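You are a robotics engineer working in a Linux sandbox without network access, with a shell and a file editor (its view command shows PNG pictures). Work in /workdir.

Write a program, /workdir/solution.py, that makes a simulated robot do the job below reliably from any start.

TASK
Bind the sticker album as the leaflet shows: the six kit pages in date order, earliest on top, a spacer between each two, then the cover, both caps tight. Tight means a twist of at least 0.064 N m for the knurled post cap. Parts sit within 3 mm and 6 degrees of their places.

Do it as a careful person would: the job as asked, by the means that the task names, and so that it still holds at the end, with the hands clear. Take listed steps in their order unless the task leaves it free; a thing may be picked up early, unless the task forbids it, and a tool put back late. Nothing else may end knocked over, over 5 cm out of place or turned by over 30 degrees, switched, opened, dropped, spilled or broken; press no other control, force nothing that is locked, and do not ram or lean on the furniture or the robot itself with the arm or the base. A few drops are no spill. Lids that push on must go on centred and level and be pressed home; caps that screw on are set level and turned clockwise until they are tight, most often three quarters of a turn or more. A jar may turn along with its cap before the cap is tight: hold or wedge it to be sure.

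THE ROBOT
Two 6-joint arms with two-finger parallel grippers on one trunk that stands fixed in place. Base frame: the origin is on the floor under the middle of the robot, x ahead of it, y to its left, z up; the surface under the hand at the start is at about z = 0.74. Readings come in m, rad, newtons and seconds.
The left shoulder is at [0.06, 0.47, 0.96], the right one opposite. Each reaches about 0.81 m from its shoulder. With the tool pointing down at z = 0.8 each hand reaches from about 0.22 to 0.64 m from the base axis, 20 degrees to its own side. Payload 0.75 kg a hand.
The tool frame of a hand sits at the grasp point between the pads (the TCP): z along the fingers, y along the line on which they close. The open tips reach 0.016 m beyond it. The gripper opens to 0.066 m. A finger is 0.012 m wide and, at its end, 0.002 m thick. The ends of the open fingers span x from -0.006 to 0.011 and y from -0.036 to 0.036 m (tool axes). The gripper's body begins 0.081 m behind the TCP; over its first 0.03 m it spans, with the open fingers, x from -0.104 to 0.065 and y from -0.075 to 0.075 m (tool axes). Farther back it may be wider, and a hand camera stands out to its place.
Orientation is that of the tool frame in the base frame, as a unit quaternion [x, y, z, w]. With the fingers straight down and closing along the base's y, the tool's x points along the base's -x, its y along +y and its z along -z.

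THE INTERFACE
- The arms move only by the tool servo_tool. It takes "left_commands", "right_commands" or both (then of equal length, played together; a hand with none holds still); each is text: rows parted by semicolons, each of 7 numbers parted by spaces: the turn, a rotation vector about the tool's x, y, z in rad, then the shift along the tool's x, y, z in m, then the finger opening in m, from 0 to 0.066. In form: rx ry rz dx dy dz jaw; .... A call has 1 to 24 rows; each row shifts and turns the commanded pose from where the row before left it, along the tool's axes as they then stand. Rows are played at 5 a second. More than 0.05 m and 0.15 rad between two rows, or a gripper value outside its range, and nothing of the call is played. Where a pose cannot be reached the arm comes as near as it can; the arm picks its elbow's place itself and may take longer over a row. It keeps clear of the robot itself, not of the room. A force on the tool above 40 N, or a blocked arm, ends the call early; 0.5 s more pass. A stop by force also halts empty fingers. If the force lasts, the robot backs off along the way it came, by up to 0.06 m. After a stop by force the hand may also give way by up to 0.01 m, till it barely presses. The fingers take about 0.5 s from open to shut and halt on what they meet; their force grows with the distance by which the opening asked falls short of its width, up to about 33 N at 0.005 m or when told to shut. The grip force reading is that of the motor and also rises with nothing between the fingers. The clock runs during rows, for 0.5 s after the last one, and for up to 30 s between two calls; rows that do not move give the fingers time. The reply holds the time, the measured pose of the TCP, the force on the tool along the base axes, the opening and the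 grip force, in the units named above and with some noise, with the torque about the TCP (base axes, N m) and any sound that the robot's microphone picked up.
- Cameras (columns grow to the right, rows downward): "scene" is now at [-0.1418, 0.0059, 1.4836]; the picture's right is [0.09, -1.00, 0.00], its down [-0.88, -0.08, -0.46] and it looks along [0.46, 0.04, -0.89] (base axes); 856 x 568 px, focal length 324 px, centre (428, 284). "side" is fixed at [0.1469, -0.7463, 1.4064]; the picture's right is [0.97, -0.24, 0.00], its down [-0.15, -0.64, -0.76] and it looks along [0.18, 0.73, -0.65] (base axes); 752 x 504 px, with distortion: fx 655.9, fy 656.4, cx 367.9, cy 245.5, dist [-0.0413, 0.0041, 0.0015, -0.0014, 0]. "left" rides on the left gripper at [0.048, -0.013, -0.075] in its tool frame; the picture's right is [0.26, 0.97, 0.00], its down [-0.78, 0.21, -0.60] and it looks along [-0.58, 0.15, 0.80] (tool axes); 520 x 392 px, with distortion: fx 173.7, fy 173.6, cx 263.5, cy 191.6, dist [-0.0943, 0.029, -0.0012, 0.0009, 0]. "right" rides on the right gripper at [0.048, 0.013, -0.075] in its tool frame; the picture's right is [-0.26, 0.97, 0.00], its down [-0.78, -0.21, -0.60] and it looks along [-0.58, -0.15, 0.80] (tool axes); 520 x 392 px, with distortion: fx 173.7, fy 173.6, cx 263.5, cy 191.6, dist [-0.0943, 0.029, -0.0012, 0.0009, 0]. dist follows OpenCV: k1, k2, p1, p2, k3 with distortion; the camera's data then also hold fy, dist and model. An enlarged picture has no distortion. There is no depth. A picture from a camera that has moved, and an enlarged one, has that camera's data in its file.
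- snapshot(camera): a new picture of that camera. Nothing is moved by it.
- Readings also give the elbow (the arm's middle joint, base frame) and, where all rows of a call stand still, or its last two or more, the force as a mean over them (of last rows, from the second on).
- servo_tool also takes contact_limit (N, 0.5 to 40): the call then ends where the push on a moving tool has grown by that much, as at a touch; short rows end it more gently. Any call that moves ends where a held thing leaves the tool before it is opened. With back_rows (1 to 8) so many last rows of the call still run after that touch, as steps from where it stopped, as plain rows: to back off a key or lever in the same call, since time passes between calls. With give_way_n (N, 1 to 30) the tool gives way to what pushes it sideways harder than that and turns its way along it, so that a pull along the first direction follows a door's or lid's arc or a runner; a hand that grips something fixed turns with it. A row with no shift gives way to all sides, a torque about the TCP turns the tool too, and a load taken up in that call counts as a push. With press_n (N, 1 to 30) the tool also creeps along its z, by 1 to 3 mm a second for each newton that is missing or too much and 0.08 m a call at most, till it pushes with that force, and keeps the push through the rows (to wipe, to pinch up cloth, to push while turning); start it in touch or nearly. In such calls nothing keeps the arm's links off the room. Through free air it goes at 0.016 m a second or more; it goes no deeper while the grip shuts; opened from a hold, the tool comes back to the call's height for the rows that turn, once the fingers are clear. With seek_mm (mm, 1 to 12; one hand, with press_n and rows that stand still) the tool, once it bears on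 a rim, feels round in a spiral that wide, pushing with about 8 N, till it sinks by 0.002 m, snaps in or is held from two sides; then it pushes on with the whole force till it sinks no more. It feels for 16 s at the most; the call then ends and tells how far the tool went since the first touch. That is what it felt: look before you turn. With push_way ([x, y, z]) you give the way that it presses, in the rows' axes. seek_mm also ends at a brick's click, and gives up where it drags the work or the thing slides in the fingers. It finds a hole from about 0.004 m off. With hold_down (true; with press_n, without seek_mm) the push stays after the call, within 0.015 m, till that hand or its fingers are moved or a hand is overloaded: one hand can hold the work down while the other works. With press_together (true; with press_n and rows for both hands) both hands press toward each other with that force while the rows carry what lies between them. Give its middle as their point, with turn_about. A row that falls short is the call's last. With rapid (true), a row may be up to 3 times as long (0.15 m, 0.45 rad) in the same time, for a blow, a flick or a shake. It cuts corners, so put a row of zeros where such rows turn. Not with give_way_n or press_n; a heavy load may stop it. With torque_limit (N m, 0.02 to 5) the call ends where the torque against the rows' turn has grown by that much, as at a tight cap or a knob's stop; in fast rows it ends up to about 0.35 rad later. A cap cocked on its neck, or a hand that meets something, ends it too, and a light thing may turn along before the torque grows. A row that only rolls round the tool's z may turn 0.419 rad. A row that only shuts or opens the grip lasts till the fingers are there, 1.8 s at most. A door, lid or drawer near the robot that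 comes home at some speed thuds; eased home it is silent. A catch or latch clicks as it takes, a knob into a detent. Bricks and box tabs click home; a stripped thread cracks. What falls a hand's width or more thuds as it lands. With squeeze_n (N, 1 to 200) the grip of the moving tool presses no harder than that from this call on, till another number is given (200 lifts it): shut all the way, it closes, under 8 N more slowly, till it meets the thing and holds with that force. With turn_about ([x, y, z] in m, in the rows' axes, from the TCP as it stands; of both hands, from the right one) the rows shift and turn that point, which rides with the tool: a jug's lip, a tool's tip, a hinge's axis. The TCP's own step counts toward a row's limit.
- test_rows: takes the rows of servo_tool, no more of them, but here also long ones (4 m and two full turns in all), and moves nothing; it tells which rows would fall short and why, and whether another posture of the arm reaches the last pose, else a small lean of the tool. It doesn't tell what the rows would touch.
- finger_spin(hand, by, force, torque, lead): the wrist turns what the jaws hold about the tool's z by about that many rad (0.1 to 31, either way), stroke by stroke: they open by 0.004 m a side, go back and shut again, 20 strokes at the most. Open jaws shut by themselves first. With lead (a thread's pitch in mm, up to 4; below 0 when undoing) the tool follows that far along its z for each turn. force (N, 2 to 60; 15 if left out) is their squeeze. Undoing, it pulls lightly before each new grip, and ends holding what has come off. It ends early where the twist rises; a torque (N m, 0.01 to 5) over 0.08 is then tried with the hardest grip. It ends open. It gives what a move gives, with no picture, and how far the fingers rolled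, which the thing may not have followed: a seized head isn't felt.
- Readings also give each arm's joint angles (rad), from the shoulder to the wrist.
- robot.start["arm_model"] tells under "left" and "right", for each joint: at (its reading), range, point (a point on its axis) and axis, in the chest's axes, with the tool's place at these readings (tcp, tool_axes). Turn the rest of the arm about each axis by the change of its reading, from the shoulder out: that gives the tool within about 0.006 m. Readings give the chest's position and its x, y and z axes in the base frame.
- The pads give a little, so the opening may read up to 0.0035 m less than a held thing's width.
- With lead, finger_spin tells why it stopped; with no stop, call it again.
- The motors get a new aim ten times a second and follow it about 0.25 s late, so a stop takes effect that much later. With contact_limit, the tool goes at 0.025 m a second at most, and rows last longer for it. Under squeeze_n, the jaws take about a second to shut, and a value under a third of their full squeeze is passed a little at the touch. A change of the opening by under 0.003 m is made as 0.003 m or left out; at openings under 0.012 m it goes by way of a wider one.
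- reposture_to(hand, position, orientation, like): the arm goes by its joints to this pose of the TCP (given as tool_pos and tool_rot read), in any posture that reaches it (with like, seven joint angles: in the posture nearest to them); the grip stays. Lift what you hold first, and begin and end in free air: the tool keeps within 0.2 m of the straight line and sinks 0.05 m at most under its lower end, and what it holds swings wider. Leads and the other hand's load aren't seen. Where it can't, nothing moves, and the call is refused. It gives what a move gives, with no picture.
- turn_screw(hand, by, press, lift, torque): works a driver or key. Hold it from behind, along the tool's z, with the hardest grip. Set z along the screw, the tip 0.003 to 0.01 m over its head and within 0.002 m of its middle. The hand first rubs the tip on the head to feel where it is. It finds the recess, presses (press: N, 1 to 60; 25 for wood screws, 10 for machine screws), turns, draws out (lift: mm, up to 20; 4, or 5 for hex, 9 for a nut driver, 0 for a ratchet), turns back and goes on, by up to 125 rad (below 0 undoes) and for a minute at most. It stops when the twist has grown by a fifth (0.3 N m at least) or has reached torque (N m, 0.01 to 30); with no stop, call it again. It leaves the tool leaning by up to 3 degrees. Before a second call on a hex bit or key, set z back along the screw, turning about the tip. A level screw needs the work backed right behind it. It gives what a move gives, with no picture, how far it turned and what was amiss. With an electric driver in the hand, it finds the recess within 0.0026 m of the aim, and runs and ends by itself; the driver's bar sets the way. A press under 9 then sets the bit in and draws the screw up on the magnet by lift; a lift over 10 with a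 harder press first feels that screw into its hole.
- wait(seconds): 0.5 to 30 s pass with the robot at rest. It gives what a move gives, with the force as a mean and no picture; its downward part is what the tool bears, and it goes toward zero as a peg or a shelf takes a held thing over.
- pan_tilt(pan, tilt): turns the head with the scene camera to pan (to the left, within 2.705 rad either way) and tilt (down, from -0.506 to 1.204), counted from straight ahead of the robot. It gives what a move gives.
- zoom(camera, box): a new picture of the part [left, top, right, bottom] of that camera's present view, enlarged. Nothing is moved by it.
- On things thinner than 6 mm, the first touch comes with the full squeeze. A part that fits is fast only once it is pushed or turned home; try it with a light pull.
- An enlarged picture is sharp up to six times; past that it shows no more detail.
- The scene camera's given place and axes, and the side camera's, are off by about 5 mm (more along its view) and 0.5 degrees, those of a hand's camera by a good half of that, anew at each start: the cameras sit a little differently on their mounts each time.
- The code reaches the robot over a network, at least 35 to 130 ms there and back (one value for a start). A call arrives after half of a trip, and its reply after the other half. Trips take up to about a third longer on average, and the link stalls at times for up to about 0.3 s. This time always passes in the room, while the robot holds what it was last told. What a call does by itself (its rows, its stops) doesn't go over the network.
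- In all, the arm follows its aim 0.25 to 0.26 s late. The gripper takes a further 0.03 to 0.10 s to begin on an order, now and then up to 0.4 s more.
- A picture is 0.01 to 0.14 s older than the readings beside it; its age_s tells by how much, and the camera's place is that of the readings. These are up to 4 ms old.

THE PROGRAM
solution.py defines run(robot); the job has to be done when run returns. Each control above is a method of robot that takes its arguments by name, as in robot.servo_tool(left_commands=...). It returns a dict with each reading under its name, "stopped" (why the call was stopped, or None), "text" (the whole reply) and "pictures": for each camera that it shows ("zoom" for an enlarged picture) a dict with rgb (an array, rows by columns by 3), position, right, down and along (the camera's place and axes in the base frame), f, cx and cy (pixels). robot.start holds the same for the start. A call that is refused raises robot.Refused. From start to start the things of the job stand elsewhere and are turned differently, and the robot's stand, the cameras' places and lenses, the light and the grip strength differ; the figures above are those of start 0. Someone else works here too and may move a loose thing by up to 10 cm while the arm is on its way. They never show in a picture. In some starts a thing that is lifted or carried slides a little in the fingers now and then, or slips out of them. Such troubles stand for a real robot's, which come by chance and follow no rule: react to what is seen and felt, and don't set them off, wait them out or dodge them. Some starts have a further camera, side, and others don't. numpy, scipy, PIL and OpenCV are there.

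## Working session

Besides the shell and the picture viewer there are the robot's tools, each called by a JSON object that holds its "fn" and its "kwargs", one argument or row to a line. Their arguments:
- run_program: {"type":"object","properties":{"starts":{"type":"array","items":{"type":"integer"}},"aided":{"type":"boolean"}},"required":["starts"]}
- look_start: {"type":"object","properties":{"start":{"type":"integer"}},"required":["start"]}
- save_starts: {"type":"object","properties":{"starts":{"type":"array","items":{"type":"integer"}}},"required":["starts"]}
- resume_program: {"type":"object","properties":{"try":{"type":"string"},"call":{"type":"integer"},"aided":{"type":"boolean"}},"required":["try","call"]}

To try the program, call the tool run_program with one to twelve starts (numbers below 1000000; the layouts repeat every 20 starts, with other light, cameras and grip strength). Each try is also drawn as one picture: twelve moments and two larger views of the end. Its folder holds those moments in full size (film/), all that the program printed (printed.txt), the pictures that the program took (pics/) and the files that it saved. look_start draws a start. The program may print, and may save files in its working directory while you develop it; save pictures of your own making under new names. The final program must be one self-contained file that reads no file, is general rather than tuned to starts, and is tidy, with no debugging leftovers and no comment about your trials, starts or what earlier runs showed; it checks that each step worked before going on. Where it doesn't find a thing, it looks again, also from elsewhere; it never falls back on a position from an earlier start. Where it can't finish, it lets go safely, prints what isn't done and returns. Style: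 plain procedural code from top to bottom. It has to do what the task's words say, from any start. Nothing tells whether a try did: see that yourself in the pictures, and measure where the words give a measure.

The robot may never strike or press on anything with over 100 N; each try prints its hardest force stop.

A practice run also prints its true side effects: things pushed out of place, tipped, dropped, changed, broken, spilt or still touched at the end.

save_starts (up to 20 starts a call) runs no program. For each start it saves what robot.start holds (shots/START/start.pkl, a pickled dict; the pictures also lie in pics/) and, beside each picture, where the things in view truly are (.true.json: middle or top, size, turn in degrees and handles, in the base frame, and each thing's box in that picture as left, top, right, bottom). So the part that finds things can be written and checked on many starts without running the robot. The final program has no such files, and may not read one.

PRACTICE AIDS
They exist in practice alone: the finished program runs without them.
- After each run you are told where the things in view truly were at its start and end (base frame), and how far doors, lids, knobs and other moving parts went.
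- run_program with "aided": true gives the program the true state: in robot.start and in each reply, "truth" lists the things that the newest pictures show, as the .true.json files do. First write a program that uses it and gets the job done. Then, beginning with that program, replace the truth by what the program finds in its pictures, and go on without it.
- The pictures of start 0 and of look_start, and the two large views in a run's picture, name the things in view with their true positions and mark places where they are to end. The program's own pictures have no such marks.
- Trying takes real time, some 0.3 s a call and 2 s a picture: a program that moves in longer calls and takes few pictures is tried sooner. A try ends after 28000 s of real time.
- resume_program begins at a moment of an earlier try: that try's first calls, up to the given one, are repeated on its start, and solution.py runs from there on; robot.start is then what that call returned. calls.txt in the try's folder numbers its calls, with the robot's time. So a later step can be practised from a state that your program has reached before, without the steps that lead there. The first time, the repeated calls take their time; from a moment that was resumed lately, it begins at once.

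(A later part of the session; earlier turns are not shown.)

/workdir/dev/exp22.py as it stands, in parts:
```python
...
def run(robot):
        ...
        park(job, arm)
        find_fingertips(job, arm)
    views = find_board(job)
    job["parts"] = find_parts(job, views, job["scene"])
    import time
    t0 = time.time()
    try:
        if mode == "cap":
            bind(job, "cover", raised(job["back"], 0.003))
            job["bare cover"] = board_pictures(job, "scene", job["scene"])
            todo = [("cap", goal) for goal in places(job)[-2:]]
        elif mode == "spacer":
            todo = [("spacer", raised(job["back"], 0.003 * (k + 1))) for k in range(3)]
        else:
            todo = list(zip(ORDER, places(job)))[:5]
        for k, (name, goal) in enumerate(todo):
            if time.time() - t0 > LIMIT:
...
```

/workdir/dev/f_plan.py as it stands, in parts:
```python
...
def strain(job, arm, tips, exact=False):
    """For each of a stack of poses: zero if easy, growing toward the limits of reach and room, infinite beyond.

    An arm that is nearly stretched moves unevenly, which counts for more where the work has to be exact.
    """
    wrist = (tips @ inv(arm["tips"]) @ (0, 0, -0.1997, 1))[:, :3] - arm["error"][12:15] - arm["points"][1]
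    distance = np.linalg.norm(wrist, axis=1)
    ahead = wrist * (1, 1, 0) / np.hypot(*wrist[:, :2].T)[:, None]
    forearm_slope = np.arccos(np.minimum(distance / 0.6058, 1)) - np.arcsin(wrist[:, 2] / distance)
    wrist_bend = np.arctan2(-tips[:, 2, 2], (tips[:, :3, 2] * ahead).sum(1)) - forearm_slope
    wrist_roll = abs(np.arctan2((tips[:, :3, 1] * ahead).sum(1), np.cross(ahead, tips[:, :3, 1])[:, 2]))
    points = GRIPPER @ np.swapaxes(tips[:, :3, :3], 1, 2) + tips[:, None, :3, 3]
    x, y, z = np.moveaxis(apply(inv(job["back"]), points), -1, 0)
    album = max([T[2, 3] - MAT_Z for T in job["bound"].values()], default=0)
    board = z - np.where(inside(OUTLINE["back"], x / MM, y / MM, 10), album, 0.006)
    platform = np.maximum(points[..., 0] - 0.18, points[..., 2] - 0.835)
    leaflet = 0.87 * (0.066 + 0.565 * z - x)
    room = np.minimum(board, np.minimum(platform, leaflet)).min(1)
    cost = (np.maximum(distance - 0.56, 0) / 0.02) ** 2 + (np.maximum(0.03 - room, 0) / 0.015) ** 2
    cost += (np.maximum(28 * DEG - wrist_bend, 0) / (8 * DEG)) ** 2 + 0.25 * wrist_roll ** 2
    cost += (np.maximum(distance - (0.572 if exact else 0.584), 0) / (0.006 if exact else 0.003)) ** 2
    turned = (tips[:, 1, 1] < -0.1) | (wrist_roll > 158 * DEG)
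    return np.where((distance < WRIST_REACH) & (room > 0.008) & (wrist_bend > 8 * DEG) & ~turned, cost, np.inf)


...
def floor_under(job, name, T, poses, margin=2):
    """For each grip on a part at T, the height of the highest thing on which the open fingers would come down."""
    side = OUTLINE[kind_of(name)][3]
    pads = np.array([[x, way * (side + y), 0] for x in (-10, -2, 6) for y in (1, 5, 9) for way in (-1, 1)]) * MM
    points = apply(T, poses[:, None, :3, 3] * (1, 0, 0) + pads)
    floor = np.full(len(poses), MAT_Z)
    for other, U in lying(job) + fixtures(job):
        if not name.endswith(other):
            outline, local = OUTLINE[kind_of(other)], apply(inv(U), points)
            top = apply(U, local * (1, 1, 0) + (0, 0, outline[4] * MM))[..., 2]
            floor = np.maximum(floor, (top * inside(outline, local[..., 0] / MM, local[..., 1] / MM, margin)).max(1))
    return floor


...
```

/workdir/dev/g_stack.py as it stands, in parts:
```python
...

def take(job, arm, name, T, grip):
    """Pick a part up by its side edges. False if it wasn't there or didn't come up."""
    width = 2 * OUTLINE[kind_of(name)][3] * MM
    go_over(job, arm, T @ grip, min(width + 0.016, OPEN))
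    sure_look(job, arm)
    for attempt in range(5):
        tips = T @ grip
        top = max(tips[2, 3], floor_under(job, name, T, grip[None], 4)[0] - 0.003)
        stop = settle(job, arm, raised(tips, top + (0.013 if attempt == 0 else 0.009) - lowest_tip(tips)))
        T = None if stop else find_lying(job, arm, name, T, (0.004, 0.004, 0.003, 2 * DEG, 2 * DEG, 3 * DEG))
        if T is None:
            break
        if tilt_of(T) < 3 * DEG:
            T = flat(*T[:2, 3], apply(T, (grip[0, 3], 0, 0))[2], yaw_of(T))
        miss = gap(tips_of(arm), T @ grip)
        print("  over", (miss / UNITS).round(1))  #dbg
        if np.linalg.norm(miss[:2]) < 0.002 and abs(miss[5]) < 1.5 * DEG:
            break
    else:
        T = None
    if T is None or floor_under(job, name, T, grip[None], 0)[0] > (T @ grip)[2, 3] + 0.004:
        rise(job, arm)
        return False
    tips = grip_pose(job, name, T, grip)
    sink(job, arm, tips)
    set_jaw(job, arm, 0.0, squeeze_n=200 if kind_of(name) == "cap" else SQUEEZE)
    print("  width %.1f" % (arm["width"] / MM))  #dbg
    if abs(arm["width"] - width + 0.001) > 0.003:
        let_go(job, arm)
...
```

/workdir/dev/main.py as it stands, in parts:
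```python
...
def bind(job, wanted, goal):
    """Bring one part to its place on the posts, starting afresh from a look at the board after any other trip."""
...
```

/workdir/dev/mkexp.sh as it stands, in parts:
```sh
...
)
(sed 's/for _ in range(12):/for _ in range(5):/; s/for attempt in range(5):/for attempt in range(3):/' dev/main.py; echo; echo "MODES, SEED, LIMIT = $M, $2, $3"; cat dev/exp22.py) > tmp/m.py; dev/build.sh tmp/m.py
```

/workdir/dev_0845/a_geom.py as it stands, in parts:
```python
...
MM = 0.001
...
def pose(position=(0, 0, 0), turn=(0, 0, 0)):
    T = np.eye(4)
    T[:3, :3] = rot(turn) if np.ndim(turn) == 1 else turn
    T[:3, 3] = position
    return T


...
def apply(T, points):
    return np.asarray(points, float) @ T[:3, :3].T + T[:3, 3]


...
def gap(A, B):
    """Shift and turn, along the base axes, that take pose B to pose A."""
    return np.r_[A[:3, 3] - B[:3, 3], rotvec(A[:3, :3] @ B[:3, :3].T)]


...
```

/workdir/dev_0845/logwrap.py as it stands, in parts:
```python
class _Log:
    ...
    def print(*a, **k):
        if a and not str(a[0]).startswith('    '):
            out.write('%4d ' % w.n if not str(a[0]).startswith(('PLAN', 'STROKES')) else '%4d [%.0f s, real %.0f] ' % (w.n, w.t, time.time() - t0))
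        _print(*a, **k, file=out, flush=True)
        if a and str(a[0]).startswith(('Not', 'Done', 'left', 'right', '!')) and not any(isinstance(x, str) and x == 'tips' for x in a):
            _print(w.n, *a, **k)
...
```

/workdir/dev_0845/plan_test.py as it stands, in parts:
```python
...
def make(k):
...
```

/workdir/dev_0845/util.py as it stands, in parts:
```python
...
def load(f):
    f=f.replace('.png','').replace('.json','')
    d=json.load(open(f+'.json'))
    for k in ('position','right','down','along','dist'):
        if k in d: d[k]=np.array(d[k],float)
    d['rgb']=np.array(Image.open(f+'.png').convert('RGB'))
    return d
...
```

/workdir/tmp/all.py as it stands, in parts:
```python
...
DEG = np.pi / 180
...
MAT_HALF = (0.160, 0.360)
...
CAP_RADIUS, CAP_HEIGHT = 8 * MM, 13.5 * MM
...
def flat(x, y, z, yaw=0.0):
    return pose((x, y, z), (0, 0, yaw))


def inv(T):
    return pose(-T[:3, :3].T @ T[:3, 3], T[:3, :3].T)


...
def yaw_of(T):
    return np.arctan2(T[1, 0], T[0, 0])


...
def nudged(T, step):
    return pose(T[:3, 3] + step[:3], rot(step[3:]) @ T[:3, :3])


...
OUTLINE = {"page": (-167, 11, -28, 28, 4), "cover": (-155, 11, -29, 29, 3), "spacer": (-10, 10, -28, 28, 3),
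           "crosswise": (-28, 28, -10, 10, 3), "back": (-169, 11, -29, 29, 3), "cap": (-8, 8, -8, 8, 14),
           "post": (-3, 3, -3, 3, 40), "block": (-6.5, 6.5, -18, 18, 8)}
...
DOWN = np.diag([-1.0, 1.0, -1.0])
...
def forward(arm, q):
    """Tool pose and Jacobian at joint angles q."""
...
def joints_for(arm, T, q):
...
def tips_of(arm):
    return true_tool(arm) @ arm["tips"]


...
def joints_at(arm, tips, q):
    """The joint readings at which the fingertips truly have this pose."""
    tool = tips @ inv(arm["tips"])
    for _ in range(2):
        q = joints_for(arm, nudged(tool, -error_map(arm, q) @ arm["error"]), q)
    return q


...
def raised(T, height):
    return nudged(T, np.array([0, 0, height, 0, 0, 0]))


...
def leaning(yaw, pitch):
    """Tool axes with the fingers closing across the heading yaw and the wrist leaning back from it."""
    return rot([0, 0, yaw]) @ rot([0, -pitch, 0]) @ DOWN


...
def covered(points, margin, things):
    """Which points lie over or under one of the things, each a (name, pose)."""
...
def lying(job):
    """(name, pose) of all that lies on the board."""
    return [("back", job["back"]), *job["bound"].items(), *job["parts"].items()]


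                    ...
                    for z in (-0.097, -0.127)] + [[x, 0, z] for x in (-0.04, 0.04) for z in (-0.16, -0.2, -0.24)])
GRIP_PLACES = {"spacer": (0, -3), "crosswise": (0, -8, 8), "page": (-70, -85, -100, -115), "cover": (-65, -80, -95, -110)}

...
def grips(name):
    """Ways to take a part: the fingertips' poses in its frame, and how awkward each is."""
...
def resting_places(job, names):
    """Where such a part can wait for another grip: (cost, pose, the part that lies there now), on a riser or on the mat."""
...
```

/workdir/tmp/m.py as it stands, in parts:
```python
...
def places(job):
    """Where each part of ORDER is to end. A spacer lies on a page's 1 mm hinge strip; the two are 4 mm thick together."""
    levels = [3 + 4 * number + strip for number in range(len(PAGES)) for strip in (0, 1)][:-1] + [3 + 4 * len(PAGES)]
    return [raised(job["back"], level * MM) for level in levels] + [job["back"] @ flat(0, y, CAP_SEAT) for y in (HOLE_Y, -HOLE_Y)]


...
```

```bash
cd /workdir && cp -r dev dev_0910 && python3 - <<'P'
import re
p='dev/f_plan.py'; s=open(p).read()
s=s.replace("""    room = np.minimum(board, np.minimum(platform, leaflet)).min(1)
""","""    room = np.minimum(np.minimum(board, np.minimum(platform, leaflet)).min(1), tips[:, 0, 3] - arm["error"][12] - 0.245)
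""")
s=s.replace("points = apply(T, poses[:, None, :3, 3] * (1, 0, 0) + pads)","points = apply(T, poses[:, None, :3, 3] * (1, 1, 0) + pads)")
open(p,'w').write(s)
p='dev/g_stack.py'; s=open(p).read()
s=s.replace('''def take(job, arm, name, T, grip):''','''def sidestep(job, name, T, grip):
    """The grip, shifted sideways if that takes a finger past something that lies close beside the part."""
    shifts = np.array([0, -2, 2, -4, 4, -5.5, 5.5]) * MM
    poses = np.array([pose((grip[0, 3], y, grip[2, 3]), grip[:3, :3]) for y in shifts])
    floor = np.maximum(floor_under(job, name, T, poses, 0), (T @ poses[0])[2, 3] + 0.0015)
    return poses[np.argmin(floor + 0.3 * abs(shifts))]


def take(job, arm, name, T, grip):''')
s=s.replace('''        miss = gap(tips_of(arm), T @ grip)
        print("  over"''','''        grip = sidestep(job, name, T, grip)
        miss = gap(tips_of(arm), T @ grip)
        print("  side %.1f" % (grip[1, 3] / MM))  #dbg
        print("  over"''')
s=s.replace("floor_under(job, name, T, grip[None], 0)[0] > (T @ grip)[2, 3] + 0.004:","floor_under(job, name, T, grip[None], 0)[0] > (T @ grip)[2, 3] + 0.004 + abs(T[2, 1]) * width / 2:")
open(p,'w').write(s)
p='dev/exp22.py'; s=open(p).read()
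s=s.replace('bind(job, "cover", raised(job["back"], 0.003))','bind(job, "cover", raised(job["back"], 0.006))')
open(p,'w').write(s)
P
dev/build.sh dev/main.py; cat dev/plan_test.py; grep -n "OUTLINE\|RISER\|MAT_Z =" dev/a_geom.py dev/b_vis.py dev/d_look.py | head -12; nproc; time python3 tmp/pt.py
```

```text
1829 solution.py
import sys,pickle,time,json; sys.path.insert(0,'dev')
import replay,util; G=replay.load_code('solution.py'); globals().update(G)
def make(k):
    st=pickle.load(open('shots/%d/start.pkl'%k,'rb')); t=json.load(open('shots/%d/pics/000_scene.true.json'%k))
    t=t if isinstance(t,list) else t.get('things',t)
    bx,by=[x for x in t if 'board' in x['name']][0]['centre'][:2]
    import os; dx,dy=eval(os.environ.get('SHIFT','0,0')); bx+=dx; by+=dy
    W={n:flat(bx+.129,by+y,.757) for n,y in zip(['brown','green','red','orange','purple','blue','cover'],[.308,.22,.132,.044,-.22,-.308,-.132])}
    for i,y in enumerate([.3,.21,.12,-.21,-.3]): W['spacer %d'%i]=flat(bx-.1,by+y,.757)
    job=dict(arms=[make_arm(st,n) for n in('left','right')],board=flat(bx,by,.749),back=flat(bx+.129,by-.044,.749),bound={},risers=list(W.items()))
    for i,x in enumerate([x for x in t if 'cap' in x['name']]): W['cap %d'%i]=flat(x['centre'][0]+dx,x['centre'][1]+dy,.749)
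    for a in job['arms']: a['misses']={'take':0,'thread':0}
    job['parts']=W; return job
if __name__=='__main__':
  for k in map(int,sys.argv[1:]):
    job=make(k); out=[]; G['print']=lambda *a: out.append(' '.join(str(x) for x in a[1:]).replace('array','').replace('direct','').replace('cost ','c').replace('pitch ','p').replace('spacer ','s').replace('left','L').replace('right','R'))
    def bind(job,wanted,goal):
        for _ in range(3):
            names=[n for n in job['parts'] if n.split()[0]==wanted]
            try: name,arm,T,grip,target,direct=plan_carry(job,names,goal)
            except Unfinished as e: out.append('!!!'+str(e)); return
            if direct: del job['parts'][name]; job['bound'][name if name in PAGES else name+' b']=goal; return
            job['parts'][name]=target
    t=time.time(); [bind(job,*s) for s in zip(G['ORDER'],G['places'](job))]; print(k,job['board'][:2,3],'%.1fs'%(time.time()-t),' | '.join(out))
dev/a_geom.py:33:MAT_Z = 0.749                    # top of the board
dev/a_geom.py:39:RISER = 8 * MM
dev/a_geom.py:40:RISER_BLOCKS = {"page": (-34, -129), "cover": (-34, -129), "spacer": (0,)}      # mm along the part that lies on them
dev/b_vis.py:70:OUTLINE = {"page": (-167, 11, -28, 28, 4), "cover": (-155, 11, -29, 29, 3), "spacer": (-10, 10, -28, 28, 3),
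dev/b_vis.py:93:        colour[inside(OUTLINE[kind], x, y)] = BLACK
dev/b_vis.py:99:        colour[inside(OUTLINE[kind], x, y)] = WHITE
dev/b_vis.py:102:        colour[inside(OUTLINE[kind], x, y)] = BLACK
dev/b_vis.py:146:        for z in (0, OUTLINE[kind][4]):
dev/b_vis.py:149:            result |= (local[:, 2] < OUTLINE[kind][4] - 1) & (share > 0) & inside(OUTLINE[kind], hit[:, 0], hit[:, 1], 2.0)
dev/d_look.py:87:    x0, x1, _, y1, _ = OUTLINE[kind]
dev/d_look.py:97:        mask = inside(OUTLINE[kind], x, y, 5 if kind == "spacer" else 0).astype(np.float32)
dev/d_look.py:160:    return apply(T, (sum(OUTLINE[kind_of(name)][:2]) / 2 * MM, 0, 0))
2
0 [ 0.39 -0.02] spaR  r22 p15 | spaR  r22 p15 | spaR  r11 p24 | broL ~(129,44,0) r179 p12 | capR  r29 p18 | capR  r29 p12
1 [ 0.39 -0.07] !!!the green lies out of reach | broL ~(129,44,0) r137 p18 | capR  r29 p9 | capR  r29 p6
2 [0.44 0.08] spaL  r29 p39 | spaL  r29 p39 | spaL  r29 p39 | spaL  r11 p39 | bluR ~(-44,-119,0) r60 p9 | bluL  r28 p18 | spaL  r11 p39
3 [0.39 0.08] spaL  r11 p24 | spaL  r11 p21 | spaL  r11 p24 | capL  r29 p18 | capR  r29 p30
4 [ 0.39 -0.02] spaR  r22 p15 | spaR  r22 p15 | spaR  r11 p24 | broL ~(129,44,0) r179 p12 | capR  r29 p18 | capR  r29 p12
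5 [ 0.39 -0.02] spaR  r22 p15 | spaR  r22 p15 | spaR  r11 p24 | broL ~(129,44,0) r179 p12 | capR  r29 p18 | capR  r28 p12
6 [ 0.39 -0.07] !!!the green lies out of reach | broL ~(129,44,0) r137 p18 | capR  r29 p9 | capR  r29 p6
7 [ 0.39 -0.02] spaR  r22 p15 | spaR  r22 p15 | spaR  r11 p24 | broL ~(129,44,0) r179 p12 | capR  r29 p18 | capR  r28 p12
8 [ 0.44 -0.02] greL ~(-56,50,0) r48 p9 | spaR  r23 p42 | spaR  r21 p30 | broL ~(-56,50,0) r48 p9 | spaR  r21 p30 | spaR  r21 p30 | redL ~(-56,50,0) r48 p9 | capR  r26 p27
9 [ 0.39 -0.07] !!!the green lies out of reach | broL ~(129,44,0) r137 p18 | capR  r29 p9 | capR  r25 p3
10 [ 0.44 -0.07] greL ~(-56,30,0) r48 p9 | broL ~(-56,30,0) r48 p9 | redL ~(-56,30,0) r37 p15
11 [ 0.44 -0.07] greL ~(-56,50,0) r48 p9 | broL ~(-56,50,0) r48 p9 | redL ~(-56,50,0) r37 p15
12 [ 0.39 -0.02] spaR  r22 p15 | spaR  r22 p15 | spaR  r11 p24 | broL ~(129,44,0) r179 p12 | spaR  r26 p18 | spaR  r26 p18 | capR  r29 p18 | capR  r29 p12
13 [ 0.39 -0.02] spaR  r22 p15 | spaR  r22 p15 | spaR  r11 p24 | broL ~(129,44,0) r179 p12 | capR  r26 p18 | capR  r29 p12
14 [0.44 0.03] spaR  r25 p45 | spaR  r25 p45 | spaR  r14 p42 | spaR  r14 p42 | spaR  r14 p42 | capL  r29 p36
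15 [ 0.49 -0.07] greL ~(-73,50,0) r82 p9 | broL ~(-73,50,0) r82 p9 | redL ~(-56,40,0) r61 p21
16 [ 0.39 -0.07] !!!the green lies out of reach | broL ~(129,44,0) r137 p18 | capR  r29 p9 | capR  r29 p6
17 [0.44 0.03] spaR  r25 p45 | spaR  r25 p45 | spaR  r14 p42 | spaR  r14 p42 | spaR  r14 p42
18 [0.49 0.08] purR ~(-53,-156,-19) r80 p12 | bluR ~(-53,-156,-19) r85 p9 | covR ~(-46,-129,0) r71 p24
19 [ 0.39 -0.07] !!!the green lies out of reach | broL ~(129,44,0) r137 p18 | capR  r29 p9 | capR  r29 p6
real	1m43.536s
user	3m18.079s
sys	0m3.076s
```

```bash
cd /workdir && cat > tmp/cp.py <<'P'
import sys; sys.path.insert(0,'dev'); args=sys.argv[1:]; sys.argv=['x']
from plan_test import *
for k in range(20):
    job=make(k); print(k,job['board'][:2,3].round(2),[((inv(job['board'])@T)[:2,3]*1000).round().tolist() for n,T in job['parts'].items() if 'cap' in n])
print(MAT_HALF, CAP_RADIUS, OUTLINE)
job=make(1); goal=places(job)[0]; names=['green']
poses,awk=grips('green'); arms=job['arms']
pl=resting_places(job,names); print(len(pl))
import collections
print(collections.Counter((round((inv(job['board'])@T@flat(-.078,0,0))[0,3]*1000),round(yaw_of(T)/DEG)) for c,T,o in pl))
P
python3 tmp/cp.py; grep -n "def covered" -A12 dev/*.py | head -30; ls runs/047_start3213; grep -v "look\|lying" runs/047_start3213/debug.txt 2>/dev/null | head -60
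```

```text
0 [ 0.39 -0.02] [[-105.0, -9.0], [-105.0, -79.0]]
1 [ 0.39 -0.07] [[-105.0, -9.0], [-105.0, -79.0]]
2 [0.44 0.08] [[-105.0, -9.0], [-105.0, -65.0]]
3 [0.39 0.08] [[-105.0, -9.0], [-105.0, -79.0]]
4 [ 0.39 -0.02] [[-105.0, -9.0], [-105.0, -79.0]]
5 [ 0.39 -0.02] [[-105.0, -9.0], [-106.0, -87.0]]
6 [ 0.39 -0.07] [[-105.0, -9.0], [-105.0, -79.0]]
7 [ 0.39 -0.02] [[-105.0, -9.0], [-106.0, -69.0]]
8 [ 0.44 -0.02] [[-105.0, -9.0], [-105.0, -79.0]]
9 [ 0.39 -0.07] [[-105.0, -9.0], [-115.0, -64.0]]
10 [ 0.44 -0.07] [[-87.0, -15.0], [-105.0, -79.0]]
11 [ 0.44 -0.07] [[-105.0, -9.0], [-101.0, -61.0]]
12 [ 0.39 -0.02] [[-105.0, -9.0], [-86.0, -66.0]]
13 [ 0.39 -0.02] [[-108.0, 8.0], [-105.0, -79.0]]
14 [0.44 0.03] [[-76.0, -18.0], [-91.0, -80.0]]
15 [ 0.49 -0.07] [[-91.0, -24.0], [-105.0, -79.0]]
16 [ 0.39 -0.07] [[-105.0, -9.0], [-105.0, -79.0]]
17 [0.44 0.03] [[-86.0, 7.0], [-105.0, -79.0]]
18 [0.49 0.08] [[-105.0, -9.0], [-105.0, -79.0]]
19 [ 0.39 -0.07] [[-105.0, -9.0], [-105.0, -79.0]]
(0.16, 0.36) 0.008 {'page': (-167, 11, -28, 28, 4), 'cover': (-155, 11, -29, 29, 3), 'spacer': (-10, 10, -28, 28, 3), 'crosswise': (-28, 28, -10, 10, 3), 'back': (-169, 11, -29, 29, 3), 'cap': (-8, 8, -8, 8, 14), 'post': (-3, 3, -3, 3, 40), 'block': (-6.5, 6.5, -18, 18, 8)}
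202
Counter({(-151, -90): 40, (-151, 90): 40, (-147, -90): 40, (-147, 90): 40, (-151, -80): 9, (-151, 80): 7, (-143, -90): 7, (51, 0): 6, (-147, 80): 4, (-147, -80): 4, (-143, 90): 3, (-143, 80): 1, (-143, -80): 1})
dev/d_look.py:163:def covered(points, margin, things):
dev/d_look.py-164-    """Which points lie over or under one of the things, each a (name, pose)."""
dev/d_look.py-165-    result = np.zeros(points.shape[:-1], bool)
dev/d_look.py-166-    for name, T in things:
dev/d_look.py-167-        local = apply(inv(T), points) / MM
dev/d_look.py-168-        result |= inside(OUTLINE[kind_of(name)], local[..., 0], local[..., 1], margin / MM)
dev/d_look.py-169-    return result
dev/d_look.py-170-
dev/d_look.py-171-
dev/d_look.py-172-def levelled(job, views, camera, name, T):
dev/d_look.py-173-    """Put a part that lies level onto its riser or onto the mat: a far camera sees depth badly, a small part's worst."""
dev/d_look.py-174-    middle = centre_of(name, T)
dev/d_look.py-175-    slack, near = (2, 0.006) if name == "spacer" else (1, 0.012)
calls.txt
debug.txt
film
film.png
job.pkl
log.pkl
pics
printed.txt
solution.py
   0 ! mode page
   6 left tips 18 [ 2.7  -2.02 16.82] [-0.11  0.02  0.33]
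  12 right tips 18 [ 4.08  0.08 16.92] [-0.03  0.01 -0.18]
  16 cap score 0.6319703
  16 cap score 0.62156135
  16   parts cover [ 129. -132.    8.] [0. 0. 0.]; spacer 0 [-100.  120.    8.] [ 0. -0. -0.]; spacer 1 [-100.  300.    8.] [ 0. -0.  0.]; spacer 2 [-100.  210.    8.] [ 0. -0.  0.]; spacer 3 [-100. -300.    8.] [-0. -0.  0.]; spacer 4 [-100. -210.    8.] [-0. -0.  0.]; orange [129.  44.   8.] [-0.  0.  0.]; red [129. 132.   8.] [-0.  0.  0.]; brown [129. 308.   8.] [-0.  0.  0.]; green [129. 220.   8.] [-0.  0.  0.]; blue [ 129. -308.    8.] [0. 0. 0.]; purple [ 129. -220.    8.] [0. 0. 0.]; cap 0 [-108.    8.    0.] [0. 0. 0.]; cap 1 [-104.  -80.    0.] [0. 0. 0.]
  16 [13 s, real 69] PLAN green left cost 17.2 x -70 pitch 0 (array([-0.15,  0.15,  0.  ]), 90)
  24   over [ 0.5 -1.2 10.9 -0.1  0.3  0.2]
  25   sunk [-0.8  0.1  0.6  0.2  0.1 -0. ] extra 0.0 [ 1.9 -1.  -0.1]
  26   width 55.4
  29   grip 1.00 [-0.   0.6  0.7 -0.2 -0.5  0.5]
  33   grip 1.00 [-0. -0. -0. -0.  0.  0.]
  35 ! refused
  38   grip 1.00 [ 0. -0.  0. -0.  0.  0.]
  40 ! refused
  42   sunk [-1.3 -1.9  0.6 -0.2  0.1 -0.4] extra 0.0 [-1.   2.4  1.2]
  47 cap score 0.6327138
  47 cap score 0.6282528
  47   parts cover [ 129. -132.    8.] [ 0.  0. -0.]; spacer 0 [-100.  210.    8.] [ 0. -0. -0.]; spacer 1 [-100. -300.    8.] [-0. -0.  0.]; spacer 2 [-100.  120.    8.] [ 0. -0.  0.]; spacer 3 [-100.  300.    8.] [ 0. -0. -0.]; spacer 4 [-100. -210.    8.] [-0. -0.  0.]; orange [129.  44.   8.] [-0.  0. -0.]; red [129. 132.   8.] [-0.  0.  0.]; brown [129. 308.   8.] [-0.  0.  0.]; purple [ 129. -220.    8.] [0. 0. 0.]; blue [ 129. -308.    8.] [0. 0. 0.]; green [-152.  145.   -0.] [ 0.  0. 90.]; cap 0 [-104.  -80.    0.] [0. 0. 0.]; cap 1 [-108.    8.    0.] [0. 0. 0.]
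  47 [60 s, real 185] PLAN green right cost 2.2 x -70 pitch 0 direct yaws 90 -0 d 559
  51 ! refused
  54   over [ 9.2 -1.3 22.2 -0.7 -1.1  0.7]
  56 ! refused
  59   over [ 6.3  2.6 27.   0.9 -0.9  0.9]
  61 ! refused
  64   over [ 8.6  2.1 29.3  0.6 -1.2  0.9]
  66 ! refused
  69   over [ 8.  -0.2 26.5 -0.2 -0.8  0.9]
  71 ! refused
  74   over [ 6.7 -0.7 26.  -0.2 -0.5  0.7]
  78 cap score 0.6565056
  78 cap score 0.6282528
  78   parts cover [ 129. -132.    8.] [0. 0. 0.]; spacer 0 [-100. -210.    8.] [-0. -0. -0.]; spacer 1 [-100. -300.    8.] [-0. -0.  0.]; spacer 2 [-100.  210.    8.] [ 0. -0. -0.]; spacer 3 [-100.  120.    8.] [ 0. -0.  0.]; spacer 4 [-100.  300.    8.] [ 0. -0. -0.]; red [129. 132.   8.] [-0.  0.  0.]; brown [129. 308.   8.] [-0.  0.  0.]; blue [ 129. -308.    8.] [0. 0. 0.]; purple [ 129. -220.    8.] [0. 0. 0.]; orange [129.  44.   8.] [-0.  0. -0.]; green [-152.  145.   -0.] [ 0.  0. 90.]; cap 0 [-104.  -80.    0.] [0. 0. 0.]; cap 1 [-108.    8.    0.] [0. 0. 0.]
  78 [97 s, real 282] PLAN green right cost 5.4 x -70 pitch 0 direct yaws 90 -0 d 561
  82 ! refused
  85   over [ 8.6 -0.5 30.1  0.1 -1.   0.5]
  87 ! refused
  90   over [ 8.  -0.4 27.3 -0.2 -1.3  1.3]
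  92 ! refused
  95   over [ 7.   0.8 27.6  0.1 -1.   0.6]
  97 ! refused
 100   over [ 6.6  0.6 27.5  0.1 -0.6  0.7]
 102 ! refused
 105   over [ 6.4 -2.4 22.6 -0.3 -0.9  0.9]
 109 cap score 0.6825279
 109 cap score 0.6282528
 109   parts cover [ 129. -132.    8.] [ 0.  0. -0.]; spacer 0 [-100. -210.    8.] [-0. -0. -0.]; spacer 1 [-100. -300.    8.] [-0. -0.  0.]; spacer 2 [-100.  210.    8.] [ 0. -0. -0.]; spacer 3 [-100.  120.    8.] [ 0. -0.  0.]; spacer 4 [-100.  300.    8.] [ 0. -0. -0.]; red [129. 132.   8.] [-0.  0.  0.]; brown [129. 308.   8.] [-0.  0.  0.]; blue [ 129. -308.    8.] [0. 0. 0.]; purple [ 129. -220.    8.] [ 0. -0.  0.]; orange [129.  44.   8.] [-0.  0. -0.]; green [-152.  145.   -0.] [ 0.  0. 90.]; cap 0 [-104.  -80.    0.] [0. 0. 0.]; cap 1 [-108.    8.    0.] [0. 0. 0.]
 109 [133 s, real 387] PLAN green right cost 8.7 x -70 pitch 0 direct yaws 90 -0 d 561
 113 ! refused
 116   over [ 7.6 -0.1 27.7  0.1 -0.9  0.7]
 118 ! refused
 121   over [ 7.   0.3 26.4  0.1 -1.   0.9]
 123 ! refused
 126   over [ 4.8  1.4 26.4  0.4 -0.7  0.6]
 128 ! refused
 131   over [ 6.5  1.1 24.2  0.6 -0.9  0.8]
 133 ! refused
 136   over [ 7.   2.3 26.3  0.7 -0.9  0.8]
 140 cap score 0.6282528
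 140 cap score 0.62527883
```

View /workdir/shots/1/pics/000_scene.png

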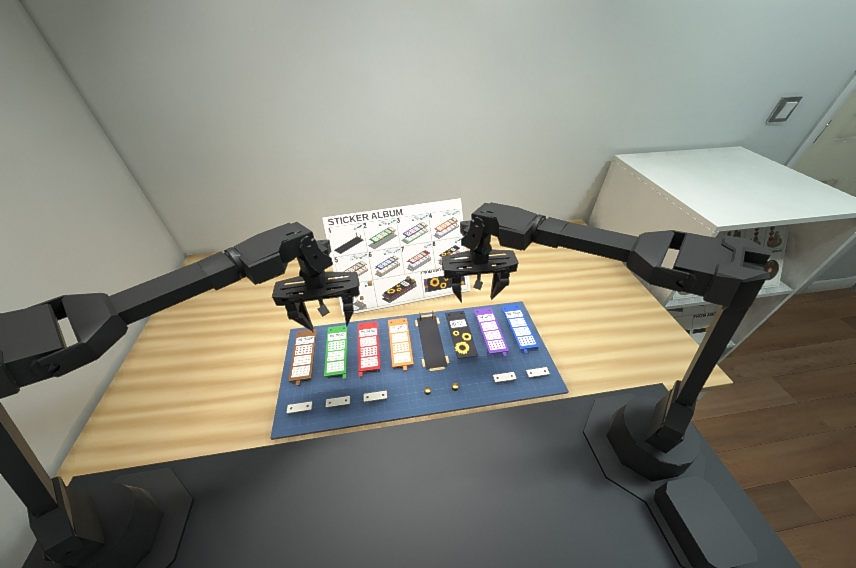

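```bash
cd /workdir && cat > tmp/cq.py <<'P'
import sys; sys.path.insert(0,'dev'); args=sys.argv[1:]; sys.argv=['x']
from plan_test import *
G['GRIP_PLACES']['page']=(-70,-85,-100,-115,-55,-42)
for k in (1,9):
    job=make(k); goal=places(job)[0]; names=['green']; arms=job['arms']
    poses,awk=grips('green')
    x0,x1,y0,y1,_=OUTLINE['page']
    outline=np.array([[x,y,0] for x in np.linspace(x0,x1,2+(x1-x0)//10) for y in np.linspace(y0,y1,7)])*MM
    middle=flat(-(x0+x1)/2*MM,0,0)
    others=[t for t in lying(job) if t[0]!='green']
    for yaw in (-90,-80,-70,-60,-50,-40,-30,-20,0,20,30,40,50,60,70,80,90):
        spots=np.array([job['board']@flat(x,y,0,yaw*DEG)@middle for x in np.arange(-.160,-.1,.002) for y in np.arange(-.1,.12,.005)])
        pts=outline@np.swapaxes(spots[:,:3,:3],1,2)+spots[:,None,:3,3]
        free=~covered(pts,.004,others+job['risers']).any(1)
        out=[]
        for lim in (.195,.18):
          ok=free&(pts[...,0]>lim).all(1)
          if ok.any():
            s=spots[ok]
            for g in (-42,-55,-70,-115):
                xs=(s@np.array([g*MM,0,0,1]))[:,0]; i=xs.argmax()
                out.append('%d:%d(y%d)'%(g,xs[i]*1000,(s[i]@np.array([g*MM,0,0,1]))[1]*1000))
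          out.append('|')
        print(k,yaw,*out)
P
python3 tmp/cq.py; for r in runs/042_start2009 runs/043_start2016 runs/047_start3219; do echo $r; grep -v "look\|lying\|cap score\|parts" $r/debug.txt | sed -n 3,22p; done; python3 - <<'P'
import json,glob
for s in (1,6,9,13,3213,3219,3201,3206,3209):
    t=json.load(open('/workdir/shots/%d/pics/000_scene.true.json'%s)); t=t if isinstance(t,list) else t.get('things',t)
    print(s,[x for x in t if 'board' in x['name']][0])
P
```

```text
1 -90 -42:248(y-10) -55:248(y2) -70:248(y17) -115:248(y62) | -42:248(y-10) -55:248(y2) -70:248(y17) -115:248(y62) |
1 -80 -42:254(y-15) -55:251(y-2) -70:249(y12) -115:241(y56) | -42:254(y-15) -55:251(y-2) -70:249(y12) -115:241(y56) |
1 -70 | -42:258(y-13) -55:253(y-1) -70:248(y12) -115:233(y54) |
1 -60 | |
1 -50 | |
1 -40 | |
1 -30 | |
1 -20 | |
1 0 | |
1 20 | |
1 30 | |
1 40 | |
1 50 | |
1 60 | |
1 70 | -42:256(y-31) -55:251(y-43) -70:246(y-57) -115:231(y-99) |
1 80 -42:250(y-34) -55:247(y-47) -70:245(y-62) -115:237(y-106) | -42:250(y-34) -55:247(y-47) -70:245(y-62) -115:237(y-106) |
1 90 -42:246(y61) -55:246(y48) -70:246(y33) -115:246(y-11) | -42:246(y61) -55:246(y48) -70:246(y33) -115:246(y-11) |
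9 -90 -42:248(y-10) -55:248(y2) -70:248(y17) -115:248(y62) | -42:248(y-10) -55:248(y2) -70:248(y17) -115:248(y62) |
9 -80 -42:254(y-15) -55:251(y-2) -70:249(y12) -115:241(y56) | -42:254(y-15) -55:251(y-2) -70:249(y12) -115:241(y56) |
9 -70 | -42:258(y-13) -55:253(y-1) -70:248(y12) -115:233(y54) |
9 -60 | |
9 -50 | |
9 -40 | |
9 -30 | |
9 -20 | |
9 0 | |
9 20 | |
9 30 | |
9 40 | |
9 50 | |
9 60 | |
9 70 | -42:256(y-31) -55:251(y-43) -70:246(y-57) -115:231(y-99) |
9 80 -42:250(y-34) -55:247(y-47) -70:245(y-62) -115:237(y-106) | -42:250(y-34) -55:247(y-47) -70:245(y-62) -115:237(y-106) |
9 90 -42:246(y61) -55:246(y48) -70:246(y33) -115:246(y-11) | -42:246(y61) -55:246(y48) -70:246(y33) -115:246(y-11) |
runs/042_start2009
  16 [14 s, real 49] PLAN green left cost 17.3 x -70 pitch 0 (array([-0.15, -0.04,  0.  ]), -89)
  24   over [-0.1 -0.3 10.   0.1  0.4  0.1]
  25   sunk [ 0.2 -0.2  0.8  0.  -0.1  0. ] extra 0.0 [ 0.8 -0.4  2. ]
  26   width 55.2
  29   grip 1.00 [ 0.1 -0.1  0.2 -0.5 -0.4 -0. ]
  33   grip 0.96 [ 0.  -0.   0.  -0.  -0.2 -0. ]
  38   grip 0.96 [ 0.  0. -0.  0. -0.  0.]
  42   sunk [-0.5 -0.6  0.3  0.2  0.1  0. ] extra 0.0 [ 0.2 -1.6  1.4]
  47 [64 s, real 135] PLAN green right cost 4.1 x -70 pitch 0 direct yaws -89 1 d 523
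  54   over [ 0.1  0.6 10.2 -0.3 -0.  -0.2]
  55   sunk [-1.1  0.   0.8 -0.1  0.   0.3] extra 0.0 [-0.4  0.6  1.3]
  56   width 55.2
  59   grip 0.96 [-0.7  0.3 -0.1 -0.2 -0.1 -0.5]
  62   grip 1.00 [-0.1 -0.  -0.  -0.1  0.  -0. ]
  67   grip 1.00 [ 0.   0.   0.1  0.  -0.   0. ]
  70   lined False [ 0.  -0.6 -0.1  0.  -0.1 -0. ]
  73   lined False [-0.  -0.2 -0.1 -0.2  0.  -0.1]
  75   grip 1.00 [ 0.  -0.  -0.1  0.1  0.   0. ]
  75   lined True [-0.1 -0.1  0.2 -0.2  0.  -0.1]
  79   grip 1.00 [-0. -0.  0.  0.  0. -0.]
runs/043_start2016
  16 [14 s, real 53] PLAN green left cost 17.2 x -70 pitch 0 (array([-0.15, -0.05,  0.  ]), -90)
  24   over [-1.   0.8 10.1  0.2  0.4  0. ]
  25   sunk [-1.9  0.9 -1.4  0.4  0.6  0.1] extra 0.0 [-0.8  0.9  0.7]
  26   width 55.3
  29   grip 1.00 [-0.1 -0.1  0.1 -0.3 -0.4 -0.1]
  33   grip 0.96 [-0.  -0.   0.  -0.  -0.1 -0. ]
  38   grip 0.98 [-0. -0. -0.  0.  0. -0.]
  43   sunk [ 0.6 -2.4 -0.4 -0.4 -0.1 -0.1] extra 2.2 [ 1.  -0.7 -0.1]
  48 [64 s, real 147] PLAN green right cost 4.0 x -70 pitch 0 direct yaws -90 0 d 534
  55   over [-1.3  0.3 10.8 -0.1  0.1 -0.2]
  56   sunk [-0.1 -1.8 -0.1 -0.6 -0.1  0.1] extra 0.0 [ 0.  -0.9  1.6]
  57   width 55.3
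  60   grip 0.98 [-0.3 -0.1 -0.1 -0.2  0.1 -0.2]
  63   grip 1.00 [-0.1 -0.   0.   0.  -0.  -0. ]
  68   grip 1.00 [ 0. -0.  0. -0. -0. -0.]
  71   lined False [ 0.1  0.4 -0.4 -0.1  0.1  0. ]
  73   grip 1.00 [ 0.  0. -0. -0.  0.  0.]
  73   lined True [-0.4  0.  -0.2 -0.   0.1  0. ]
  77   grip 1.00 [-0.  0.  0.  0. -0.  0.]
  77 TAP green 0 0.0045 [-0.4  0.1 35.  -0.1  0.1 -0. ] [-0.6 -0.  35.1 -0.   0.1  0. ] [0.4 0.5 0.4]
runs/047_start3219
  12 right tips 18 [ 4.72  1.66 11.75] [ 0.17 -0.02 -0.29]
  16 [14 s, real 70] PLAN green left cost 17.3 x -70 pitch 0 (array([-0.15, -0.05,  0.  ]), -91)
  24   over [-0.9  0.3 10.   0.2  0.2  0.1]
  25   sunk [-2.   0.4 -1.8  0.2  0.5  0.1] extra 0.0 [-1.4  0.3  1. ]
  26   width 55.2
  29   grip 1.00 [-0.1  0.   0.5 -0.3 -0.4 -0. ]
  33   grip 0.98 [-0.  -0.  -0.   0.  -0.1 -0. ]
  38   grip 0.98 [-0.  0.  0. -0. -0. -0.]
  42   sunk [-0.4 -0.2 -0.3 -0.1  0.1 -0.2] extra 0.0 [ 0.5 -1.   0.4]
  47 [65 s, real 180] PLAN green right cost 4.1 x -70 pitch 0 direct yaws -91 -1 d 521
  54   over [-0.5 -1.4 10.7 -0.   0.1  0.1]
  55   sunk [-1.7 -1.  -0.6 -0.3  0.4 -0.6] extra 0.0 [-2.  -3.7  1.2]
  56   width 55.2
  59   grip 0.98 [ 0.4  0.9  0.1 -0.3 -0.5  0.4]
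  62   grip 1.00 [-0.1  0.   0.   0.  -0.   0. ]
  67   grip 1.00 [-0. -0. -0. -0.  0. -0.]
  70   lined False [-0.6 -0.  -0.6  0.   0.2 -0.3]
  73   lined False [ 0.3 -0.5 -0.5 -0.1  0.2  0.3]
  76   lined False [-0.2 -0.1  0.1 -0.2 -0.1  0.1]
  78   grip 1.00 [ 0.  0.  0.  0. -0. -0.]
1 {'name': 'album board', 'centre': [0.39, -0.07, 0.748], 'size': [0.72, 0.32, 0.017], 'yaw': -90.0, 'tilt': 0, 'foot_top_z': [0.74, 0.757], 'box': [270, 301, 569, 440]}
6 {'name': 'album board', 'centre': [0.39, -0.07, 0.748], 'size': [0.72, 0.32, 0.017], 'yaw': -90.0, 'tilt': 0, 'foot_top_z': [0.74, 0.757], 'box': [204, 213, 588, 407]}
9 {'name': 'album board', 'centre': [0.39, -0.07, 0.748], 'size': [0.72, 0.32, 0.017], 'yaw': -90.0, 'tilt': 0, 'foot_top_z': [0.74, 0.757], 'box': [247, 210, 586, 376]}
13 {'name': 'album board', 'centre': [0.39, -0.02, 0.748], 'size': [0.72, 0.32, 0.017], 'yaw': -90.0, 'tilt': 0, 'foot_top_z': [0.74, 0.757], 'box': [259, 166, 586, 290]}
3213 {'name': 'album board', 'centre': [0.39, -0.02, 0.748], 'size': [0.72, 0.32, 0.017], 'yaw': -90.0, 'tilt': 0, 'foot_top_z': [0.74, 0.757], 'box': [343, 199, 659, 367]}
3219 {'name': 'album board', 'centre': [0.39, -0.07, 0.748], 'size': [0.72, 0.32, 0.017], 'yaw': -90.0, 'tilt': 0, 'foot_top_z': [0.74, 0.757], 'box': [295, 319, 605, 434]}
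3201 {'name': 'album board', 'centre': [0.39, -0.07, 0.748], 'size': [0.72, 0.32, 0.017], 'yaw': -90.0, 'tilt': 0, 'foot_top_z': [0.74, 0.757], 'box': [311, 217, 603, 319]}
3206 {'name': 'album board', 'centre': [0.39, -0.07, 0.748], 'size': [0.72, 0.32, 0.017], 'yaw': -90.0, 'tilt': 0, 'foot_top_z': [0.74, 0.757], 'box': [315, 248, 620, 357]}
3209 {'name': 'album board', 'centre': [0.39, -0.07, 0.748], 'size': [0.72, 0.32, 0.017], 'yaw': -90.0, 'tilt': 0, 'foot_top_z': [0.74, 0.757], 'box': [265, 162, 635, 311]}
```

```bash
cd /workdir && cat > tmp/cr.py <<'P'
import sys,glob; sys.path.insert(0,'dev'); args=sys.argv[1:]; sys.argv=['x']
from plan_test import *
for f in sorted(glob.glob('runs/04[4-7]_start*/job.pkl')):
    job=pickle.load(open(f,'rb')); out=[]
    for arm in job['arms']:
        if not arm['known']: out.append('   -   '); continue
        for yaw in (-90,90):
            tips=pose((job['board'][0,3]*0+.247,0.0,.762),leaning(yaw*DEG,0))
            q=np.array(arm['at'])
            q=joints_for(arm,pose((.33,np.sign(arm['points'][0,1])*.1,.9),DOWN),q)
            for s in np.linspace(0,1,8): q=joints_at(arm,nudged(pose((.33,np.sign(arm['points'][0,1])*.1,.9),DOWN),s*gap(tips,pose((.33,np.sign(arm['points'][0,1])*.1,.9),DOWN))),q)
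            T=forward(arm,q)[0]; w=np.sign(yaw)*.075
            d=(apply(T,(0,w,-.081))-apply(tips,(0,w,-.097)))*1000
            out.append('(%5.1f %5.1f s%5.1f)'%(d[0],d[2],d[0]+d[2]))
        out.append('e%.0f'%(-arm['error'][12]*1000))
    print(f.split('/')[1],'bx %.0f'%(1000*(job['board']@(-.15,0,0,1))[0]),*out)
P
python3 tmp/cr.py; grep -l "PLAN green left.*-0.1[45]" runs/*/debug.txt | while read f; do echo $f $(grep -m1 "PLAN green left" $f | sed 's/.*array//') $(sed -n '1,/PLAN spacer/p' $f | grep -c refused); done; cat dev/exp23.py
```

```text
044_start3100 bx 227 ( 11.0  -1.5 s  9.5) ( 15.0  -1.1 s 13.9) e10 ( 11.5   0.4 s 11.9) ( 14.0   0.4 s 14.3) e13
044_start3101 bx 242 ( -0.6  -1.0 s -1.6) ( -0.7  -0.6 s -1.3) e1 (  1.3   5.3 s  6.6) (  2.3   5.4 s  7.7) e2
044_start3102 bx 288 ( -6.9  -2.2 s -9.1) ( -6.6  -3.0 s -9.6) e-6 (  9.1   4.2 s 13.3) (  8.2   3.6 s 11.9) e11
044_start3103 bx 245 ( -8.8  -6.2 s-15.0) ( -7.1  -6.0 s-13.1) e-7    -   
044_start3104 bx 239 (  6.2   0.9 s  7.1) (  3.4   1.3 s  4.7) e4 ( 11.3   3.9 s 15.3) ( 12.7   4.0 s 16.6) e14
044_start3108 bx 289 (  5.6  -3.0 s  2.6) (  4.6  -3.0 s  1.7) e4 (  0.3  -0.9 s -0.6) (  0.6  -0.9 s -0.3) e2
044_start3110 bx 294 (-11.2  -2.5 s-13.7) (-10.7  -2.8 s-13.5) e-11 ( -5.4   1.6 s -3.8) ( -2.2   2.0 s -0.2) e-4
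044_start3114 bx 289    -    ( -2.0  -0.3 s -2.2) ( -2.4  -0.1 s -2.5) e-4
044_start3115 bx 329 ( 16.1   2.8 s 18.9) ( 10.4   2.7 s 13.1) e12 (  3.9  -5.9 s -1.9) (  3.6  -5.7 s -2.1) e4
044_start3118 bx 343    -       -   
047_start3100 bx 227    -    ( 15.5   0.5 s 16.0) ( 13.8   1.3 s 15.2) e14
047_start3102 bx 288 ( -5.3  -2.7 s -8.0) ( -8.2  -3.2 s-11.3) e-6    -   
047_start3201 bx 247 ( -7.3  -2.1 s -9.4) ( -6.2  -1.3 s -7.4) e-6 ( -8.8   3.0 s -5.8) ( -6.6   3.1 s -3.5) e-7
047_start3203 bx 241 ( -1.8  -4.1 s -5.8) ( -3.0  -4.4 s -7.5) e-4 (  7.8   2.5 s 10.3) (  2.4   1.8 s  4.2) e8
047_start3204 bx 238 (  3.3  -1.7 s  1.5) (  2.6  -1.1 s  1.6) e2 ( 14.6   3.6 s 18.2) ( 11.9   3.0 s 14.9) e17
047_start3205 bx 238 ( -2.1  -6.7 s -8.9) ( -1.6  -7.1 s -8.7) e-5 (  2.1   2.7 s  4.8) (  2.8   3.2 s  6.0) e4
047_start3207 bx 233 ( 15.8   7.6 s 23.4) ( 15.1   7.8 s 22.8) e12 (  7.3   0.9 s  8.2) (  7.1   1.3 s  8.4) e9
047_start3210 bx 290 ( -7.2  -2.5 s -9.8) ( -2.8  -2.6 s -5.4) e-7 ( -1.3   1.7 s  0.4) (  2.0   2.3 s  4.3) e-0
047_start3213 bx 241 ( -7.0  -4.4 s-11.3) ( -9.6  -4.0 s-13.5) e-11 (-10.4  -0.3 s-10.7) (-11.8  -0.9 s-12.7) e-11
047_start3214 bx 285 (  3.1  -5.7 s -2.6) (  4.3  -5.2 s -0.9) e-1 (  0.5  -0.6 s -0.1) (  2.5  -0.0 s  2.5) e-0
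047_start3217 bx 281 (  5.8   1.7 s  7.5) ( 12.5   2.2 s 14.7) e9 (  6.1  -1.3 s  4.8) (  5.4  -1.6 s  3.7) e3
047_start3219 bx 236 (  9.4   6.8 s 16.2) (  7.6   6.3 s 13.9) e6 (  5.3   0.0 s  5.3) (  3.9  -0.3 s  3.7) e9
runs/021_start6/debug.txt ([-0.15, -0.06, 0. ]), -90) 0
runs/022_start6/debug.txt ([-0.15, -0.06, 0. ]), -90) 0
runs/032_start0/debug.txt ([-0.15, 0.15, 0. ]), 90) 0
runs/040_start3009/debug.txt ([-0.15, -0.04, 0. ]), -90) 0
runs/042_start2009/debug.txt ([-0.15, -0.04, 0. ]), -89) 0
runs/042_start2024/debug.txt ([-0.15, 0.15, 0. ]), 89) 0
runs/043_start2016/debug.txt ([-0.15, -0.05, 0. ]), -90) 0
runs/047_start3213/debug.txt ([-0.15, 0.15, 0. ]), 90) 22
runs/047_start3219/debug.txt ([-0.15, -0.05, 0. ]), -91) 0


def run(robot):
    import pickle
    out = []
    for name, side in (("left", 1), ("right", -1)):
        arm = make_arm(robot.start, name)
        job = {"robot": robot, "arms": [arm]}
        park(job, arm)
    for name, side in (("right", -1), ("left", 1)):
        arm = make_arm(robot.start, name)
        note_readings(arm, robot.wait(seconds=0.5))
        for y in ((-0.055, 0.1, 0.3) if name == "right" else (0.1,)):
            for yaw, pitch in ((0, 0), (0, 12), (0, 24), (0, 36), (0, 48), (-30, 10), (30, 10), (-60, 0), (60, 0), (-90, 0), (90, 0), (-90, 15), (90, 15)):
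                for z in (0.745, 0.76):
                    R = leaning(yaw * DEG, pitch * DEG)
                    x0 = 0.29 + 0.0025 * pitch * (abs(yaw) < 50)
                    aims = [pose((x0, y * side, 0.9), R) @ pose((0, 0, -0.016))] + [pose((x0 - 0.005 * k, y * side, z), R) @ pose((0, 0, -0.016)) for k in range(23)]
                    batch = [arm["read"], *aims]
                    steps = [inv(a) @ b for a, b in zip(batch, batch[1:])]
                    rows = "; ".join(" ".join("%.7f" % v for v in [*rotvec(step), *step[:3, 3], OPEN]) for step in steps)
                    try:
                        text = robot.test_rows(**{name + "_commands": rows})["text"]
                    except robot.Refused as e:
                        text = "REFUSED " + str(e)
                    out.append((name, y * side, yaw, pitch, z, x0, text))
    pickle.dump(out, open("probe.pkl", "wb"))
    print("!", out[0][-1][:600])
```

```bash
cd /workdir && python3 - <<'P'
import pickle,numpy as np
L=pickle.load(open('runs/047_start3213/log.pkl','rb'))
print(type(L),len(L),type(L[0]))
for i in list(range(33,43))+list(range(48,62)):
    e=L[i]
    try:
        name,kw,rep=e[:3]
    except Exception as x:
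        print(e.keys()); break
    if name in('snapshot','zoom'): continue
    t=rep['text'] if isinstance(rep,dict) else str(rep)
    import re
    t=re.sub(r'\n(left|right)_(torque|contact_force|gripper_width|grip_force|joint angles|elbow|tool_rot).*','',t)
    t=re.sub(r'\n(chest|head).*','',t)
    print(i,name,{k:(np.round(v,3).tolist() if k=='position' else None) for k,v in kw.items() if k=='position'},t.replace('\n',' ; ')[:520])
P
cat tmp/pr.py
```

```text
<class 'tuple'> 2 <class 'dict'>
import sys,pickle,re; sys.path.insert(0,'dev'); import replay,numpy as np
G=replay.load_code('solution.py'); globals().update({k:v for k,v in G.items() if k not in('print','__name__')})
def proom(tips):
    p=apply(tips,GRIPPER); return np.maximum(p[:,0]-.18,p[:,2]-.835).min()*1000
for name,y,yaw,pitch,z,x0,text in pickle.load(open('runs/048_start3213/probe.pkl','rb')):
    m=re.search(r'fall short: row ([\d, ]+) \(row (\d+): ([^;]*)',text)
    if not m: print(name,y,yaw,pitch,z,'free to %.3f'%(x0-.11),text[:60]); continue
    r=int(m[2]); x=x0-.005*(r-2)
    print(name,y,'yaw',yaw,'pitch',pitch,z,'first short x %.3f'%x,'model room %.0f'%proom(pose((x,y,z),leaning(yaw*DEG,pitch*DEG))),m[3][-16:],'n',len(m[1].split(',')),'row',r)Traceback (most recent call last):
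  File "<stdin>", line 5, in <module>
IndexError: tuple index out of range
```

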